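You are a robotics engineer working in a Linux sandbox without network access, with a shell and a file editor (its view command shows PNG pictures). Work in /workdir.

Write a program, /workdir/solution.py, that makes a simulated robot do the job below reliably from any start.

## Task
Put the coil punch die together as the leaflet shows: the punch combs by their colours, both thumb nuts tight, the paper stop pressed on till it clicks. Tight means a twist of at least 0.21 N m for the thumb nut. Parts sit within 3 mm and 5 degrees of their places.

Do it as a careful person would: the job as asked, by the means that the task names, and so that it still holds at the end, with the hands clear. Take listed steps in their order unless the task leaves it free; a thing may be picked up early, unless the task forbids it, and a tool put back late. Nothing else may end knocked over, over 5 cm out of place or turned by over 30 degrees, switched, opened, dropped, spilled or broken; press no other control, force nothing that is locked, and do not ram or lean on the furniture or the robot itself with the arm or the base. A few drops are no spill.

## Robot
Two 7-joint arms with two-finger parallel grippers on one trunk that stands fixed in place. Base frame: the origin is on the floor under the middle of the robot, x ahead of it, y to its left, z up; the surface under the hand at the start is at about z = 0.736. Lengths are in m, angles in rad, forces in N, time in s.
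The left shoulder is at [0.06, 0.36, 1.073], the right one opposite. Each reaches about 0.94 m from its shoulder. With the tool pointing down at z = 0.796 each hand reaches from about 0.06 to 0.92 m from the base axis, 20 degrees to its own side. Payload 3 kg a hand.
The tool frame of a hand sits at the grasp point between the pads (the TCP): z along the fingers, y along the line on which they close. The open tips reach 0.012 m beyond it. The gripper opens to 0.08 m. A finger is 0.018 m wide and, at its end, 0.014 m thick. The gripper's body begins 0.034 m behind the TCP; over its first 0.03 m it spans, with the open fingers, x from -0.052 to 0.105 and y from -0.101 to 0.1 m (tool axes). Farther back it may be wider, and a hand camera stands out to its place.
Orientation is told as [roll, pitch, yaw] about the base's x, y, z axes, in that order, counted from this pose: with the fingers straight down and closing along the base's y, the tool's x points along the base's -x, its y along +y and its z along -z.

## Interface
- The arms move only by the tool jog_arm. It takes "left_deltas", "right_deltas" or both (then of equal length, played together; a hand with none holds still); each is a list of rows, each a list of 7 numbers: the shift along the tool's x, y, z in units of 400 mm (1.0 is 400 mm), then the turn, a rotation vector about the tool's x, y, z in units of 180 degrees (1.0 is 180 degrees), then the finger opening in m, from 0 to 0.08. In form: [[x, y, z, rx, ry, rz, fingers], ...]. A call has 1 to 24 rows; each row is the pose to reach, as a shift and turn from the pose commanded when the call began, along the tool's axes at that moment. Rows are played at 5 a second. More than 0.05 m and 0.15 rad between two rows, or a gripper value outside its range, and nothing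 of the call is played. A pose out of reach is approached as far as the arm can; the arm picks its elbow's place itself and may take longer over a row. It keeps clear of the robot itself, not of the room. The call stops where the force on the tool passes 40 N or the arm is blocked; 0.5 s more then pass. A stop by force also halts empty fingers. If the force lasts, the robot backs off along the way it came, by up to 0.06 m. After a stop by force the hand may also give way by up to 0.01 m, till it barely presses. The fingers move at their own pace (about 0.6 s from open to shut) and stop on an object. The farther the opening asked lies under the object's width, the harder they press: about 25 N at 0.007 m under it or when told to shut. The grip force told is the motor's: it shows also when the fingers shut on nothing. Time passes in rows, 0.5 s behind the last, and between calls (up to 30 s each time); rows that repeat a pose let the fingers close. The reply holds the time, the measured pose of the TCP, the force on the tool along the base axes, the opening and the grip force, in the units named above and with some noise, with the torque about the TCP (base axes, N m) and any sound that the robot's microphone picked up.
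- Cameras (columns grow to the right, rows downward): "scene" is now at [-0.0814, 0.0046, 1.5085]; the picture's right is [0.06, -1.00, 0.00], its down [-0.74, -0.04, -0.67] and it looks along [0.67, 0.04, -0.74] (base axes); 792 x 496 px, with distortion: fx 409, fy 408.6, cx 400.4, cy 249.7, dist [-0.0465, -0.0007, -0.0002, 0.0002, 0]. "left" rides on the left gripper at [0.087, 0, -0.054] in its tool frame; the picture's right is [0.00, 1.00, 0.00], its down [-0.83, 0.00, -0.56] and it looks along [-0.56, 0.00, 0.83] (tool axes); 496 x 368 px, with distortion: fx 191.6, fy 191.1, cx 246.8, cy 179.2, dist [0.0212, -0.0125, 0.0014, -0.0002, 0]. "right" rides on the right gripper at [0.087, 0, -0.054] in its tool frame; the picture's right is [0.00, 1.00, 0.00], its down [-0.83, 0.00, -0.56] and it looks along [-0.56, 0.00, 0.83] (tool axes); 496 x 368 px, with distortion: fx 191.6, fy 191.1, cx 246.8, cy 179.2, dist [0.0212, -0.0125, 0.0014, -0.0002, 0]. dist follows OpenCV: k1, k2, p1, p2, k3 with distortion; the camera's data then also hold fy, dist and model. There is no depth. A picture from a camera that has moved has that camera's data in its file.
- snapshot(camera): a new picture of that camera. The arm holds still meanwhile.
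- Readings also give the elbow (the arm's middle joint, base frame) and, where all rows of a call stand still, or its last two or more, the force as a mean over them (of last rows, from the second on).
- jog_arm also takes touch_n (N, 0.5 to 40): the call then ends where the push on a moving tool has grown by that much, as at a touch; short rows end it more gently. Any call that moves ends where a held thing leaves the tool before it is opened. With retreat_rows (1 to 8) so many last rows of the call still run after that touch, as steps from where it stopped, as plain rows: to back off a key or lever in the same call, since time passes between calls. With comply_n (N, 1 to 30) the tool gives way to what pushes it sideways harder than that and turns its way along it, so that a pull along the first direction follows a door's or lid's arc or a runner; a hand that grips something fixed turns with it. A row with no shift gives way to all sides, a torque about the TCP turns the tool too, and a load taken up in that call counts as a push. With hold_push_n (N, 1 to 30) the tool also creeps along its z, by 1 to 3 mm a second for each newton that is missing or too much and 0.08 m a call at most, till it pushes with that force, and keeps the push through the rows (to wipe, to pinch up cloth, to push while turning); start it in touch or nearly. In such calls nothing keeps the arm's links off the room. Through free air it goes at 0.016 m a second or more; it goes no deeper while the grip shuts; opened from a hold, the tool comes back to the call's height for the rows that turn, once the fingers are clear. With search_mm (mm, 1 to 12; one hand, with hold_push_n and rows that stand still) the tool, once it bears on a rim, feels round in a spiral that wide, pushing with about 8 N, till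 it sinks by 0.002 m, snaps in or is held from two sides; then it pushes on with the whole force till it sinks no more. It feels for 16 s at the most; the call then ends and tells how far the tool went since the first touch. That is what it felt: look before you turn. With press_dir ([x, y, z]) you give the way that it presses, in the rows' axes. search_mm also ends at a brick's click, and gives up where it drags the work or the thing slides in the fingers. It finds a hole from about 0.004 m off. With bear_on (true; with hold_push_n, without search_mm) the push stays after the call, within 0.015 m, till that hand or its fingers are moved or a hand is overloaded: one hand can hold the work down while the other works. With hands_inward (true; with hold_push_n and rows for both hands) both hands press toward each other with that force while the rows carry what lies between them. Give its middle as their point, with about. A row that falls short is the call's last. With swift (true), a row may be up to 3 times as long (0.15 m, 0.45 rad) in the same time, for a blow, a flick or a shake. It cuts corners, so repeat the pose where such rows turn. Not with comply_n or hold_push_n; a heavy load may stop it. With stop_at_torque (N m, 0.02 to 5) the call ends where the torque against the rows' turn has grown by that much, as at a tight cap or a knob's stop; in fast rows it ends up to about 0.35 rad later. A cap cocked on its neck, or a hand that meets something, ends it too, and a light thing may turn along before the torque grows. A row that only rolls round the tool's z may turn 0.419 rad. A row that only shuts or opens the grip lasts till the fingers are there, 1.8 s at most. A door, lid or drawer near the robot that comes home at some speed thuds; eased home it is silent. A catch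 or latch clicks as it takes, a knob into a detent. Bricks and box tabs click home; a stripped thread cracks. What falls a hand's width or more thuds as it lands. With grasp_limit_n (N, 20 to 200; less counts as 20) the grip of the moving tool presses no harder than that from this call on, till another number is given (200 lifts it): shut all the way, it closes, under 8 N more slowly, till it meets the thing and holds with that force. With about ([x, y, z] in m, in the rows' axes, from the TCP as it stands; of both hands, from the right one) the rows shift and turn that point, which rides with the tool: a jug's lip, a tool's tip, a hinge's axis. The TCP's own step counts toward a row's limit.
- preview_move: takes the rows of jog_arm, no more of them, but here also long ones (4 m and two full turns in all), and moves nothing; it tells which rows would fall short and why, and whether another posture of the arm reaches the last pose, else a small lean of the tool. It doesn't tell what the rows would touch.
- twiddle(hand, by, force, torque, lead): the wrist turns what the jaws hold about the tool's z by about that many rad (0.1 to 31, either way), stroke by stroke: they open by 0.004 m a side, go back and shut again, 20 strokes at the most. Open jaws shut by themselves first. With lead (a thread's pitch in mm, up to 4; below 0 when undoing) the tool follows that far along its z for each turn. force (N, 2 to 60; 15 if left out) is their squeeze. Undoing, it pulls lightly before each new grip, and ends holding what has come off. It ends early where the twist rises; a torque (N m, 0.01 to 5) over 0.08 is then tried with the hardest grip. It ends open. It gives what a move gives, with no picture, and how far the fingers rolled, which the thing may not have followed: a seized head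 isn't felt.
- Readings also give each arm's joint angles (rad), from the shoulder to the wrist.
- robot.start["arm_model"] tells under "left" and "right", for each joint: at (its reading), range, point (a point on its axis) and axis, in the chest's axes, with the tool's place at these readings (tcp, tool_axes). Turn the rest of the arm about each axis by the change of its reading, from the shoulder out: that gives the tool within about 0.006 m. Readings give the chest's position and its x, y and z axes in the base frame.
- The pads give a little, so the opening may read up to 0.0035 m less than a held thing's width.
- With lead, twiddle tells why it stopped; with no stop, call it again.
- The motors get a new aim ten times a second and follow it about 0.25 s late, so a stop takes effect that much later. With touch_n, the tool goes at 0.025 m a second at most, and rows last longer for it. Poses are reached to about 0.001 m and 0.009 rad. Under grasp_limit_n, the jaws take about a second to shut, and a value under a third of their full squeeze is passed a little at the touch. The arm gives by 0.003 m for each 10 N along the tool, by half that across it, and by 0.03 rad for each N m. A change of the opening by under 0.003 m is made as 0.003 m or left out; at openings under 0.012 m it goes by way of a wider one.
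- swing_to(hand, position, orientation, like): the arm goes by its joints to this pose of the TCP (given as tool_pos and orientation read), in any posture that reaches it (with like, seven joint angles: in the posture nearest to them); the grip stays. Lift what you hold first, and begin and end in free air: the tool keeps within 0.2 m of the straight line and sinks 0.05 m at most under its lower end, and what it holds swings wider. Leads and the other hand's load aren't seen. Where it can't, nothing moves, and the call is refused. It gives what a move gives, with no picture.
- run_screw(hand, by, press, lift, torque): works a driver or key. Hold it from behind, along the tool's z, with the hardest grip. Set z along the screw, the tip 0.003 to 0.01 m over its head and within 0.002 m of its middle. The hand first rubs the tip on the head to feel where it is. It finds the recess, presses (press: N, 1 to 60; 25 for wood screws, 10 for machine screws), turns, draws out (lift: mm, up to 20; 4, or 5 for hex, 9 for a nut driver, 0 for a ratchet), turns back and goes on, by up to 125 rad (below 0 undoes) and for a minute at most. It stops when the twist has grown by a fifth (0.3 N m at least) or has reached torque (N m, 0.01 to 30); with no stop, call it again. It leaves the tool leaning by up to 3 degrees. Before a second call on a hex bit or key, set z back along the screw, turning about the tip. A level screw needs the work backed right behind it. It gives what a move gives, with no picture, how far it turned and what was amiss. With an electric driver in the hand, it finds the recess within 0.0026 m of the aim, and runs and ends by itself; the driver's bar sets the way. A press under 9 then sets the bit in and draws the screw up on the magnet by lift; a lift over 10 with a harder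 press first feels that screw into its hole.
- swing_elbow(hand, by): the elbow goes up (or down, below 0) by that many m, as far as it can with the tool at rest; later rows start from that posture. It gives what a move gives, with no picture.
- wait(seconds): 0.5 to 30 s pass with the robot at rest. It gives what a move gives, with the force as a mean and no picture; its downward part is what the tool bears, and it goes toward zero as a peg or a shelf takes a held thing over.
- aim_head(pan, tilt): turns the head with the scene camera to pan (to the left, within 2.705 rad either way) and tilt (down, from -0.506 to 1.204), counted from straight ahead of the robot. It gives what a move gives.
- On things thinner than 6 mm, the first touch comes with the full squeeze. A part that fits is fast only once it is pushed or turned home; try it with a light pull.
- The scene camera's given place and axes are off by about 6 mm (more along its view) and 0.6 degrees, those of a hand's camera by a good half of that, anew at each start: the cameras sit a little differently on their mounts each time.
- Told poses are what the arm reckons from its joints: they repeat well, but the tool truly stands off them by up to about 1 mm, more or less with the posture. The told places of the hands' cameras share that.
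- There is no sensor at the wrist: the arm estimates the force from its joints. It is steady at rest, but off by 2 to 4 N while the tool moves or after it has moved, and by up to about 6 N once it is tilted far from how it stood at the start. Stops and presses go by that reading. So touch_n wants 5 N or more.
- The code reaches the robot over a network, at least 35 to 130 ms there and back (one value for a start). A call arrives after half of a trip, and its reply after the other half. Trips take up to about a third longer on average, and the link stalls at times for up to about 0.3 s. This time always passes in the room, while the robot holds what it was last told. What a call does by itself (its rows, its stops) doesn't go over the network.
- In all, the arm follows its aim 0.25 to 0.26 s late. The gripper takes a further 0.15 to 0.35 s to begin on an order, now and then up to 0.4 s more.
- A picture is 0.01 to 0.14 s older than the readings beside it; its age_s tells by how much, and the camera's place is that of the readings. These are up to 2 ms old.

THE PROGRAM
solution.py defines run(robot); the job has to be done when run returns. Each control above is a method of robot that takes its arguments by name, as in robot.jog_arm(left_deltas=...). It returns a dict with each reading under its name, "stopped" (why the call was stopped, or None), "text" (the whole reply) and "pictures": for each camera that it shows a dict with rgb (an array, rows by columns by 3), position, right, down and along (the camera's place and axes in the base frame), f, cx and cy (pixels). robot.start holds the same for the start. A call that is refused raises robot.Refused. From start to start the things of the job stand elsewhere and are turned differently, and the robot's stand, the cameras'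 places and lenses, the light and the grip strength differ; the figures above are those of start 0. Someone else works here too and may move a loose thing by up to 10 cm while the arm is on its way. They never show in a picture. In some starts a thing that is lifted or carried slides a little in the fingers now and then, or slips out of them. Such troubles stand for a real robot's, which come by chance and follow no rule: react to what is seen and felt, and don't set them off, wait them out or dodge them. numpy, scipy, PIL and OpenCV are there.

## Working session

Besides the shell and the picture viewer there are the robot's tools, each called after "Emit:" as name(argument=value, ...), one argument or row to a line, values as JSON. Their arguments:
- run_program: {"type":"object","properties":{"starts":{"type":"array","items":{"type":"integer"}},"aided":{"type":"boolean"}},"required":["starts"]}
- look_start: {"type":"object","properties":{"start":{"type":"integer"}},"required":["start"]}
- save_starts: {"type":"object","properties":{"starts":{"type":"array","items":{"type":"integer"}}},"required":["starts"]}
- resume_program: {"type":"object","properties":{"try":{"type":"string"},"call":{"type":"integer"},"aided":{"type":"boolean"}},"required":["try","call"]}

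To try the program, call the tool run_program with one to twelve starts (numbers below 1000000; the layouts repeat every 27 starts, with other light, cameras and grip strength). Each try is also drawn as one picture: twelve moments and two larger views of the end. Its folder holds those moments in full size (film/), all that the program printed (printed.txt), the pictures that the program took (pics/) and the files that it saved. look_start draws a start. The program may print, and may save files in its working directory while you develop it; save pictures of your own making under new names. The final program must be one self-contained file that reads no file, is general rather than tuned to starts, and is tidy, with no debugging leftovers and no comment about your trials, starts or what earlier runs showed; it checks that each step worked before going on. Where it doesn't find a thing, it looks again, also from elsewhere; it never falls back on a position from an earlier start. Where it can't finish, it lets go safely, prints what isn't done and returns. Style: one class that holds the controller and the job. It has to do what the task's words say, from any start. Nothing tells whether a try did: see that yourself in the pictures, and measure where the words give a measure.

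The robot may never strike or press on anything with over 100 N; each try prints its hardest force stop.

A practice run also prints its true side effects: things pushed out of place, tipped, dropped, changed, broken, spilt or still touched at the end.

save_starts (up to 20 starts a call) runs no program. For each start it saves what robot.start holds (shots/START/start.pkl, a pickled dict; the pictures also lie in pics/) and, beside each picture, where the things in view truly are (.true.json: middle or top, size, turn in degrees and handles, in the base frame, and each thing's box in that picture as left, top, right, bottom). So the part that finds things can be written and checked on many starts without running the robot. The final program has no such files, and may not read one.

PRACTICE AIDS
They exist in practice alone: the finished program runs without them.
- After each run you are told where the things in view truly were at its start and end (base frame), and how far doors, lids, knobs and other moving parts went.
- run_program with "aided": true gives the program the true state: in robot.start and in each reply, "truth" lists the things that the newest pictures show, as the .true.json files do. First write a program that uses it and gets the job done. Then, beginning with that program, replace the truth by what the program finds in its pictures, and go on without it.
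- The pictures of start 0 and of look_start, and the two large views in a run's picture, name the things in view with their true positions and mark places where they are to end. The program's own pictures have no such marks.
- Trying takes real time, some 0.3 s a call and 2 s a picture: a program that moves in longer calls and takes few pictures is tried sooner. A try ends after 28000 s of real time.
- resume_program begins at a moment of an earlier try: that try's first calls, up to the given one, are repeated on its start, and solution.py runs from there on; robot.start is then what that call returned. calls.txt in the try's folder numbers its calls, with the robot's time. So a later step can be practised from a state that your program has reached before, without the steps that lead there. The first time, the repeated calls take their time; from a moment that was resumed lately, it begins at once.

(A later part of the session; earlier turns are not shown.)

```bash
cd /workdir && cat src/plan.py src/parts.py
```

```text
# ---------------------------------------------------------------- planning: holds, postures and paths

PAD_MIDDLE, PAD_HALF = 3 * MM, 9 * MM
PLATE_ENDS = (-68 * MM, 68 * MM)
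REVERSIBLE = ('ring', 'sleeve')
PAD_CORNERS = np.vstack([corners(s) for s in finger_solids(0.02)[::3]])


def ground_of(things, table, clutter=(), clutter_height=0.055):
    """What the arms must keep clear of: height maps by their sideways margin in mm, and the tall solids."""
    solids = solids_of(things)
    heights = height_map(solids, table)
    for outline in clutter:
        cv2.fillPoly(heights, [np.stack(cells_of(outline)[::-1], -1)], table + clutter_height)
    tall = [corners(s)[:, 2].max() > table + 0.06 for s in solids]
    return Record(table=table, tall=solids[tall], heights=heights, maps={r: widened(heights, r) for r in (1, 4, 14)})


def room(heights, poses, points):
    """For each pose, how far the lowest of the points that ride on it lies above the map."""
    gaps, points = np.empty(len(poses), np.float32), np.float32(points)
    chunk = 300000 // len(points)
    for k in range(0, len(poses), chunk):
        T = np.float32(poses[k:k + chunk])
        P = points @ T[:, :3, :3].transpose(0, 2, 1) + T[:, None, :3, 3]
        gaps[k:k + chunk] = (P[..., 2] - heights[cells_of(P)]).min(1)
    return gaps


def headroom(ground, T, points):
    """How far the points that ride on the pose lie above all that stands near them."""
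    return room(ground.maps[14], np.array([frame(4 * MM * way) @ T for way in spokes(4, 0.5)]), points).min()


def raised(T, height):
    return frame(Z * height) @ T


def levelled(form, T):
    """The same pose of a round thing, spun about its own axis so that its y is level."""
    across = np.cross(Z, T[:3, 2])
    if not form.solids[0, 15] or norm(across) < 0.02:
        return T
    return frame(T[:3, 3], np.c_[np.cross(unit(across), T[:3, 2]), unit(across), T[:3, 2]])


def symmetries(form):
    """The turns that leave a shape as it is."""
    count = 24 if form.solids[0, 15] else 2
    flips = (0, np.pi) if form.kind in REVERSIBLE else (0,)
    return np.array([turn(Z, k * 2 * np.pi / count) @ turn(Y, flip) for flip in flips for k in range(count)])


def lies_at(thing, home, aside, above):
    """Whether a thing stands straight at its home, or so far beside and above it at the most."""
    miss = inv(home) @ thing.T
    upright = abs(miss[2, 2]) if thing.form.kind in REVERSIBLE else miss[2, 2]
    in_line = 1 if thing.form.solids[0, 15] else abs(miss[0, 0])
    slack = 0.07 if miss[2, 3] < 2 * MM else 0.25
    return norm(miss[:2, 3]) < aside and -2.5 * MM < miss[2, 3] < above and min(upright, in_line) > np.cos(slack)


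def faces_of(form):
    """Where the jaws can close on a shape: a frame whose y is the closing line, the width, the half sizes of the
    face that the pads meet (along x and z), and a penalty."""
    body = form.solids[0]
    half, middle = body[12:15], frame(body[9:12])
    faces = [(middle, 2 * half[1], 0 if body[15] else half[0], half[2], 0)]
    if form.kind == 'comb':
        top, tip, across = half[2], form.hull[:, 2].min(), turn(Z, np.pi / 2)
        faces += [(across, 2 * half[0], half[1], half[2], 0.4),
                  (frame(Z * (tip - top) / 2) @ across, 21.5 * MM, 0, (-tip - top) / 2, 3)]
        faces += [(frame(Z * (top + tip) / 2) @ turn(X, a) @ turn(Y, np.pi / 2), top - tip, 0, 4 * MM, 2)
                  for a in (-np.pi / 2, np.pi / 2)]
    return faces


def holds_of(form):
    """The ways to hold a shape: tool poses in its axes, the widths held, how poor each is, and its family."""
    long, rows = form.radius > 0.05, []
    leans = np.arange(-60, 61, 5) if long else np.arange(*(-100, 101) if form.kind in REVERSIBLE else (-180, 180), 10)
    for family, (face, lean) in enumerate(itertools.product(faces_of(form), np.radians(leans))):
        origin, width, half_u, half_w, penalty = face
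        spots = np.stack(np.meshgrid(np.arange(-half_u, half_u + 1e-6, MM), 0, np.arange(MM / 2 - half_w, half_w, MM)),
                         -1).reshape(-1, 3)
        tool = turn(Y, lean) @ DOWN
        for u, w in itertools.product(np.arange(-3, 4) * (6 if long else 3) * MM,
                                      np.arange(half_w + 5.5 * MM, -half_w - 5 * MM, -1.5 * MM)):
            if np.array([u, 0, w]) @ tool[:3, 2] > 3 * MM:
                continue
            touch = np.clip((PAD_HALF - np.abs((spots - [u, 0, w]) @ tool[:3, :3]).max(1)) / (3 * MM), 0, 1)
            extent = np.sqrt(touch.sum()) if half_u else touch.sum() * (3 if form is RING else 1)
            pose = origin @ frame([u, 0, w]) @ tool @ frame(-PAD_MIDDLE * Z)
            if extent > 4.5 and distance(form.solids, apply(pose, BODY_POINTS[::5])).min() > 6 * MM:
                lopsided = abs(touch @ spots[:, 0]) / touch.sum()
                rows.append((pose, width, penalty + 8 / extent + (2 * lopsided + abs(u)) / (30 * MM), family))
    return hold_set(rows)


def hold_set(rows):
    """Holds from rows of pose, width, cost and family. The holds of a family share one posture of the arm."""
    return Record(**dict(zip(('poses', 'widths', 'costs', 'families'), map(np.array, zip(*rows)))))


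def sliding_holds(form):
    """Holds anywhere along a long part, good for sliding it but not for lifting it."""
    half, rows = form.solids[0, 12:15], []
    for family, (u, lean) in enumerate(itertools.product(np.linspace(-1, 1, 13) * (half[0] - 8 * MM),
                                                         np.radians(np.arange(-45, 46, 15)))):
        tip = 12 * MM * np.cos(lean) + PAD_HALF * abs(np.sin(lean))
        rows += [(frame([u, 0, half[2] + tip - depth]) @ turn(Y, lean) @ DOWN, 2 * half[1],
                  abs(lean) + 10 * abs(u) + 8 * MM / depth, family) for depth in np.array([5, 7, 9]) * MM]
    return hold_set(rows)


TOWING_HOLD = hold_set([(frame(86 * MM * Z) @ DOWN, 10 * MM, 0, 0)])
TURNING_HOLD = hold_set([(frame(8 * MM * Z) @ DOWN, 38 * MM, 0, 0)])
PRESSING_HOLDS = hold_set([(turn(Y, lean) @ DOWN @ frame([np.sign(lean) * 8 * MM, 0, -12 * MM]), 0, 2 * abs(lean), k)
                           for k, lean in enumerate(np.radians(np.arange(-50, 51, 10)))])


def resting_poses(form):
    """The poses in which a part can be let go on a level surface at the origin, each with a penalty.

    Short of lying on its side, a part falls the rest of the way; that helps to turn one over that stands on its head.
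    """
    if form.radius > 0.05:
        turns = [(turn(Z, k * np.pi / 8), 0) for k in range(8)]
    else:
        tilts = {'comb': [(X, 90, 0.3), (Y, 90, 0.3), (X, 110, 2.5)], 'nut': [(X, 90, 1), (X, 102, 2.5)], 'ring': []}
        turns = [(np.eye(4), 0)] * (form.kind != 'comb')
        turns += [(turn(Z, k * np.pi / 4) @ turn(axis, np.radians(tilt)), penalty)
                  for axis, tilt, penalty in tilts.get(form.kind, [(X, 90, 1)]) for k in range(8)]
    return [(raised(T, -apply(T, form.hull)[:, 2].min()), penalty) for T, penalty in turns]


def free_spots(ground, bare, region, shoulders):
    """Points of the bare table with the most room round them and within easy reach, the best first."""
    def clearance(height):
        return MM * cv2.distanceTransform(np.uint8(ground.heights < ground.table + height), cv2.DIST_L2, 5)[cells_of(bare)]

    reach = norm(bare[:, None] - shoulders[:, :2])
    worth = (3 * np.minimum(clearance(2 * MM), 0.05) + np.minimum(clearance(0.03), 0.12) + np.minimum(clearance(0.06), 0.2)
             + 4 * np.minimum(within(region, bare), 0.08) - 2 * np.maximum(reach.max(1) - 0.7, 0)
             - 2 * np.maximum(0.45 - reach.min(1), 0))
    worth[(clearance(2 * MM) < 0.03) | (within(region, bare) < 0.04)] = -np.inf
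    while np.isfinite(worth.max()):
        spot = bare[worth.argmax()]
        yield np.r_[spot, ground.table]
        worth[norm(bare - spot) < 0.12] = -np.inf


def towed(T, point, shift):
    """The poses that a heavy flat thing passes through while a point of it is pulled along by the shift."""
    if not point.any():
        return np.array([frame(share * shift) @ T for share in np.linspace(0, 1, 11)])
    poses = [T]
    for step in [shift / 10] * 10:
        arm = poses[-1][:3, :3] @ (point * [1, 1, 0])
        spin = np.cross(arm, step) / (arm @ arm + 0.08 ** 2)
        poses.append(nudged(poses[-1], np.r_[step - np.cross(spin, arm), spin]))
    return np.array(poses)


def postures(arm, ground, poses, start=None, care=1.0):
    """The easiest posture for each tool pose that keeps the links clear, and its cost (infinite without one)."""
    q, cost = np.zeros((len(poses), 7)), np.full(len(poses), np.inf)
    wrists = poses[:, :3, 3] - 0.207 * poses[:, :3, 2]
    near = np.flatnonzero(norm(wrists - arm.points[1]) < 0.83)
    seeds = [(0, 0), (0.8, -1.2), (-0.8, 1.2)]
    for seed in ([] if start is None else [start]) + [EASY_JOINTS + [0, 0, a, 0, b, 0, 0] for a, b in seeds]:
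        if not len(near):
            break
        rows = np.tile(seed, (len(near), 1))
        if seed is not start:
            rest = forward(arm, rows[:1])[0][0, :3, :3].T @ poses[near, :3, :3]
            roll = seed[6] + np.arctan2(rest[:, 1, 0] - rest[:, 0, 1], rest[:, 0, 0] + rest[:, 1, 1])
            rows[:, 6] = np.clip((roll + np.pi) % (2 * np.pi) - np.pi, arm.low[6], arm.high[6])
        found, reached = inverse(arm, poses[near], rows)
        costs = np.where(reached & (link_room(arm, ground, found) > 0.025 * (care - 1)), unease(arm, found), np.inf)
        better = costs < cost[near]
        q[near[better]], cost[near[better]] = found[better], costs[better]
        near = near[cost[near] > 0.8]
    return q, cost


def link_room(arm, ground, q):
    """How far the arm's links stay from the table, from tall things and from the robot's trunk."""
    balls = link_balls(arm, q)
    tall = distance(np.vstack([ground.tall, TRUNK]), balls.reshape(-1, 3)).min(0).reshape(len(q), -1)
    return (np.minimum(balls[..., 2] - ground.table - 0.03, tall - 0.01) - LINK_RADII).min(1)


def hand_costs(ground, poses, widths, spare, drop, care):
    """How cramped the hand is at each pose (infinite where it can't be), and by how much it must stay higher.

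    The fingers need room to open by spare; a thing may be let go up to drop above its place.
    """
    cost, lift, berth = np.full(len(poses), np.inf), np.zeros(len(poses)), 4 if care == 1 else 1
    pointing = (poses[:, 2, 2] < 0.3 - 0.1 * care) & (np.abs(poses[:, 2, 1]) < 0.6 - 0.1 * care)
    for width in np.unique(widths):
        left = np.flatnonzero(pointing & (widths == width))
        opened = finger_points(width + spare)
        tips = PAD_CORNERS + np.sign(PAD_CORNERS[:, 1:2]) * Y * (width - 0.02) / 2
        for margin, points, gap in ((1, tips, 0.8), (berth, BODY_POINTS[::9], 3), (1, finger_points(width), 0.8),
                                    (1, opened, 0.8), (berth, BODY_POINTS, 3)):
            lift[left] = np.maximum(lift[left], care * gap * MM - room(ground.maps[margin], poses[left], points))
            left = left[lift[left] <= drop]
        near_fingers = room(ground.maps[4], poses[left], opened[::2]) + lift[left] < 0
        near_body = room(ground.maps[14], poses[left], BODY_POINTS[::4]) + lift[left] < 8 * MM
        cost[left] = (0.5 * near_fingers + 0.3 * near_body + 0.7 * lift[left] / (drop + MM)
                      + 0.5 * (1 + poses[left, 2, 2]) + 2 * np.abs(poses[left, 2, 1]))
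    return cost, lift


def hold_options(hands, ground, form, holds, T, spare, drop=0.0, care=1.0):
    """For each hand and each hold of a thing at pose T: the cost, the tool's pose and the arm's posture."""
    poses = (levelled(form, T) @ symmetries(form))[:, None] @ holds.poses
    count = poses.shape[:2]
    cramped, lift = (a.reshape(count) for a in hand_costs(ground, poses.reshape(-1, 4, 4),
                                                          np.tile(holds.widths, count[0]), spare, drop, care))
    poses[..., 2, 3] += lift
    turns, which = np.nonzero(np.isfinite(cramped))
    _, first, group = np.unique(turns * 1000 + holds.families[which], return_index=True, return_inverse=True)
    free, options = poses[turns, which], {}
    for hand in hands:
        q, awkward = postures(hand.arm, ground, free[first], care=care)
        wrists = (forward(hand.arm, q)[1][:, 5] - free[first, :3, 3])[group] + free[:, :3, 3]
        awkward = np.where(norm(wrists - hand.arm.points[1]) < ARM_SPAN, awkward[group], np.inf)
        cost, rows = np.full(count, np.inf), np.zeros(count + (7,))
        cost[turns, which], rows[turns, which] = cramped[turns, which] + 0.35 * awkward, q[group]
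        best = cost.argmin(0), np.arange(count[1])
        options[hand.name] = Record(costs=cost[best], poses=poses[best], postures=rows[best], lifts=lift[best])
    return options


def best_transfer(hands, holds, source, target):
    """The cheapest way for one hand to take a thing at the source and leave it at the target, or None."""
    totals = np.array([holds.costs + source[h.name].costs + target[h.name].costs for h in hands])
    i, k = np.unravel_index(totals.argmin(), totals.shape)
    if not np.isfinite(totals[i, k]):
        return None
    start, end = source[hands[i].name], target[hands[i].name]
    return Record(hand=hands[i], cost=totals[i, k], width=holds.widths[k], hold=holds.poses[k], take=start.poses[k],
                  take_posture=start.postures[k], leave=end.poses[k], leave_posture=end.postures[k], drop=end.lifts[k])


def best_slide(hands, ground, holds, source, shift):
    """The cheapest of the holds at the source with which the hand can also move by the shift, or None."""
    ends = {}
    for hand in hands:
        start = source[hand.name]
        cramped = [hand_costs(ground, frame(share * shift) @ start.poses, holds.widths, 4 * MM, 0, 0.2)[0]
                   for share in np.arange(1, 9) / 8]
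        q, reached = inverse(hand.arm, frame(shift) @ start.poses, start.postures, 0)
        ends[hand.name] = Record(costs=np.where(reached, np.max(cramped, 0), np.inf), poses=frame(shift) @ start.poses,
                                 postures=q, lifts=start.lifts)
    return best_transfer(hands, holds, source, ends)


def slides_freely(ground, region, skin, poses):
    """Whether a thing's skin can pass through the poses without running into another or nearing the table's edge."""
    gaps, inside = room(ground.heights, poses, skin), [within(region, apply(T, skin)).min() for T in poses[[0, -1]]]
    return gaps.min() > min(gaps[0], 0) - 1.5 * MM and inside[1] > min(inside[0], 0.01) - MM


def slide_paths(ground, region, thing):
    """The ways to slide a thing, as straight legs: single legs first, then pairs; short before long.

    In its last leg a plate may be pulled by an end; its other end then swings round behind it.
    """
    form, ways = thing.form, apply(turn(Z, np.arctan2(thing.T[1, 0], thing.T[0, 0])), spokes(12))
    pulls = [(0, way) for way in ways]
    if form.kind == 'plate':
        pulls += [(end, way) for end in PLATE_ENDS for way in ways if -0.9 < np.sign(end) * way @ ways[0] < 0.1]
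    skin, tips = surface_points(form.solids[:1], 5 * MM), np.outer((-1, 1), form.radius * X)
    paths, ends = [[]], [apply(thing.T, tips)]
    for _ in range(2):
        longer = []
        for path in paths:
            start = settled(ground, form, path[-1].poses[-1]) if path else thing.T
            for end, way in pulls:
                for length in (0.015, 0.025, 0.04, 0.06, 0.085, 0.115, 0.145, 0.175)[4 if end else 0:]:
                    poses = towed(start, end * X, length * way)
                    if not slides_freely(ground, region, skin[skin[:, 0] * np.sign(end) > -0.05], poses):
                        break
                    longer.append(path + [Record(end=end, way=way, length=length, poses=poses)])
        paths = [path for path in longer if not path[-1].end]
        for path in sorted(longer, key=lambda legs: sum(leg.length for leg in legs)):
            reached = apply(path[-1].poses[-1], tips)
            if len(path) == 1 or norm(ends - reached).max(1).min() > 0.025:
                ends.append(reached)
                yield path


def settled(ground, form, T):
    """The pose in which a thing comes to lie that is left at the pose T: flat, if only the table is under it."""
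    up = max((*T[:3, :3].T, *-T[:3, :3].T), key=lambda axis: axis[2])
    flat = frame(T[:3, 3], Rotation.align_vectors([Z], [up])[0].as_matrix() @ T[:3, :3])
    flat = raised(flat, ground.table - apply(flat, form.hull)[:, 2].min())
    return flat if room(ground.heights, flat[None], surface_points(form.solids[:1], 5 * MM))[0] > -MM else T


def pose_of(station):
    return station.base.T @ station.T if station.base else station.T


def tool_pose(yaw, pitch):
    return turn(Z, yaw) @ turn(Y, pitch) @ DOWN


def near_posture(arm, T, q):
    """The posture next to q that reaches the pose, or None."""
    found, reached = inverse(arm, T[None], q[None], 0)
    return found[0] if reached[0] else None


def straightened(arm, a, b):
    """Postures in short steps from a to b along which the tool keeps to a straight line as far as it can."""
    ends = forward(arm, np.array([a, b]))[0][:, :3, 3]
    count = int(max(np.abs(b - a)[:6].max() / 0.7, abs(b[6] - a[6]) / 1.6, norm(ends[1] - ends[0]) / 0.35)) + 1
    shares = np.arange(1, count + 1)[:, None] / count
    q = a + shares * (b - a)
    poses = forward(arm, q)[0]
    poses[:, :3, 3] = ends[0] + shares * (ends[1] - ends[0])
    found, reached = inverse(arm, poses, q, 0)
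    return list(np.where((reached & (np.abs(found - q).max(1) < 0.6))[:, None], found, q))


def route(arm, ground, points, start, goal, region=None):
    """Postures that lead from start to goal with the links and the points on the tool clear, or None.

    With a region given, the tool stays over it.
    """
    def detours(q):
        T = forward(arm, q[None])[0][0]
        inward = unit((arm.points[1] - T[:3, 3]) * [1, 1, 0])
        found = [near_posture(arm, frame(up * Z + back * inward) @ T, q) for up, back in (
            (0.04, 0), (0.09, 0), (0.15, 0), (0.05, 0.08), (0.12, 0.15), (0.22, 0.1), (0.25, 0.25))]
        return [q] + [f for f in found if f is not None]

    def leg(a, b):
        if a is b:
            return []
        stops = straightened(arm, a, b)
        q = np.vstack([np.linspace(c, d, 25)[1:] for c, d in zip([a] + stops, stops)])
        poses = forward(arm, np.vstack([q, start, goal]))[0]
        if region is not None:
            inside = within(region, poses[:, :3, 3])
            if inside.min() < min(*inside[-2:], 0.13) - 0.02:
                return None
        gaps = room(ground.maps[14], poses[:-2], points)
        needed = np.minimum(np.linspace(0, 40 * MM, len(q)), np.linspace(40 * MM, 0, len(q))).clip(None, 12 * MM)
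        return stops if (gaps > needed).all() and link_room(arm, ground, q[3:-3]).min() > -0.01 else None

    direct = leg(start, goal)
    if direct is not None:
        return direct
    outs = [(q, stops) for q in detours(start) for stops in [leg(start, q)] if stops is not None]
    ins = [(q, stops) for q in detours(goal) for stops in [leg(q, goal)] if stops is not None]
    for i, j in sorted(itertools.product(range(len(outs)), range(len(ins))), key=lambda ij: (max(ij), sum(ij))):
        middle = leg(outs[i][0], ins[j][0])
        if middle is not None:
            return outs[i][1] + middle + ins[j][1]
    return None


def viewpoints(hand, ground, solids, point, distances):
    """The tool poses from which a hand's camera has the point in plain view, with their postures and costs."""
    poses, costs = [], []
    for (k, away), yaw, pitch in itertools.product(enumerate(distances), np.arange(12) * np.pi / 6, (-0.25, 0.1, 0.45)):
        camera = tool_pose(yaw, pitch) @ LENS @ turn(X, -0.2)
        camera[:3, 3] = point - away * camera[:3, 2]
        if not hidden(solids, point[None] + 4 * MM * Z, camera[:3, 3])[0]:
            poses.append(camera @ turn(X, 0.2) @ inv(LENS))
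            costs.append(0.5 * k)
    poses, costs = np.reshape(poses, (-1, 4, 4)), np.array(costs)
    free = room(ground.maps[14], poses, np.vstack([BODY_POINTS[::2], finger_points(0.08)[::3]])) > 25 * MM
    q, awkward = postures(hand.arm, ground, poses[free])
    return [Record(hand=hand, T=T, q=row, cost=cost, way=unit(apply(T, LENS[:3, 3]) - point))
            for T, row, cost in zip(poses[free], q, costs[free] + 0.3 * awkward) if np.isfinite(cost)]


# ---------------------------------------------------------------- the things of the job (sizes in mm, as they look)

PILLARS = (-85, 85)
AXIS = 12


def bores(x, diameter, thickness):
    return [hole((x, 0, k * thickness / 2), diameter, k) for k in (-1, 1)]


def plate_shape(thickness, pierced, colour):
    marks = [m for x in PILLARS for m in bores(x, 10.8, thickness)]
    marks += [m for k in range(20 * pierced) for m in bores((k - 9.5) * 6.2, 4, thickness)]
    return shape([box((0, 0, 0), (203.6, 35.6, thickness))], marks, 4, kind='plate', colour=colour)


def comb_shape(length, colour):
    pins = [rod(((k - 1.5) * 6.2, 0, -9.5 - length / 2), 2.9, length + 1) for k in range(4)]
    return shape([box((0, 0, 0), (23.6, 15.6, 19.6))] + pins, kind='comb', colour=colour)


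PAN_MOUTH = np.vstack([stroke((-62, y, 8.5), (62, y, 8.5), 4) for y in (-10.15, 10.15)]
                      + [stroke((x, -9, 8.5), (x, 9, 8.5), 2) for x in (-63.15, 63.15)])
PAN = shape([box((0, 0, 0), (131, 25.8, 17))], [PAN_MOUTH], 4, kind='pan', colour='orange')
DIE_PLATE = plate_shape(10, True, 'slate')
GUIDE_PLATE = plate_shape(12, True, 'gold')
TOP_BAR = plate_shape(12, False, 'steel')
COMBS = {'blue': comb_shape(21, 'blue'), 'yellow': comb_shape(23, 'yellow'), 'red': comb_shape(25, 'red')}
RING = shape([rod((0, 0, 0), 24.6, 6)], bores(0, 11.4, 6), kind='ring', colour='gold')
SLEEVE = shape([rod((0, 0, 0), 22, 20.6)], bores(0, 11.4, 20.6), kind='sleeve', colour='black')
NUT = shape([rod((0, 0, 3), 28, 11.8), rod((0, 0, -5.7), 17.5, 6.2)], bores(0, 8.5, 17.7), kind='nut', colour='steel')
STOP = shape([rod((0, 0, 0), 20.2, 39.2)], [hole((0, 0, -19.6), 6.4, -1)], kind='stop', colour='white')

SHOE = shape([box((0, 0, 9.2), (219.7, 99.5, 13.6)), rod((-72.7, -31, 23), 5.4, 14)]
             + [s for x in PILLARS for s in (box((x + np.sign(x), AXIS, 26), (35.6, 39.6, 20)),
                                             rod((x, AXIS, 67), 10, 62), rod((x, AXIS, 105), 7.8, 14))],
             [stroke((-50, AXIS + y, 17.5), (50, AXIS + y, 17.5), 4) for y in (-16.7, 16.7)], 4,
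             [rod((x, AXIS, 112.5), 7, 1) for x in PILLARS], stress=12, kind='shoe', colour='green')
PEGS = [rod((x, y, 10 + h / 2), d, h) for y in (32, 96) for x, d, h in ((-75, 9, 10), (5, 16, 12), (5, 9, 22))]
PEGS += [rod((5, y, 15), 6, 10) for y in (-32, -96)]
BOARD = shape([box((0, 0, 5), (249, 259, 10))] + [box((85, 48 * k, 24), (22, 34, 28)) for k in range(-2, 3)],
              spacing=4, unseen=PEGS, kind='board', colour='wood')
SLOTS = np.array([box((85, 48 * k, 26), (10, 30, 32)) for k in range(-2, 3)])
RACK = shape([box((0, 0, 5), (238.5, 198.5, 10))] + [box((0, y, 16), (220, 9.5, 12)) for y in (-55, 55)], spacing=4,
             kind='rack', colour='wood')
LEAFLET = shape([box((0, 0, 5), (1, 420, 297), turn(Y, 0.5) @ frame((0, 0, 0.1485)))], spacing=8,
                unseen=[box((112, 0, 30), (150, 424, 60))], kind='leaflet', colour='white')


def seat(name, form, x, z, entry, drop=0, y=AXIS):
    """A part's place on the shoe. It meets what guides it at entry above that, and may be let go at drop above it."""
    return Record(name=name, form=form, T=frame(np.array([x, y, z]) * MM), entry=entry * MM, drop=drop * MM)


STEPS = [[seat('chip pan', PAN, 0, 25.7, 20, 1)], [seat('die plate', DIE_PLATE, 0, 41.8, 76)],
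         [seat('spacer ring', RING, x, 50, 66, 30) for x in PILLARS], [seat('guide plate', GUIDE_PLATE, 0, 58.8, 60)],
         [seat(f'{colour} comb', COMBS[colour], 24.8 * k, 74.7, 25 - 2 * abs(k), 12)
          for k, colour in enumerate(('blue', 'yellow', 'red', 'yellow', 'blue'), -2)],
         [seat('sleeve', SLEEVE, x, 75, 48, 12) for x in PILLARS], [seat('top bar', TOP_BAR, 0, 91.8, 27)],
         [seat('thumb nut', NUT, x, 106.7, 15, 6) for x in PILLARS], [seat('paper stop', STOP, -72.7, 36.3, 14, 3, -31)]]
PLACES = [place for step in STEPS for place in step]
```

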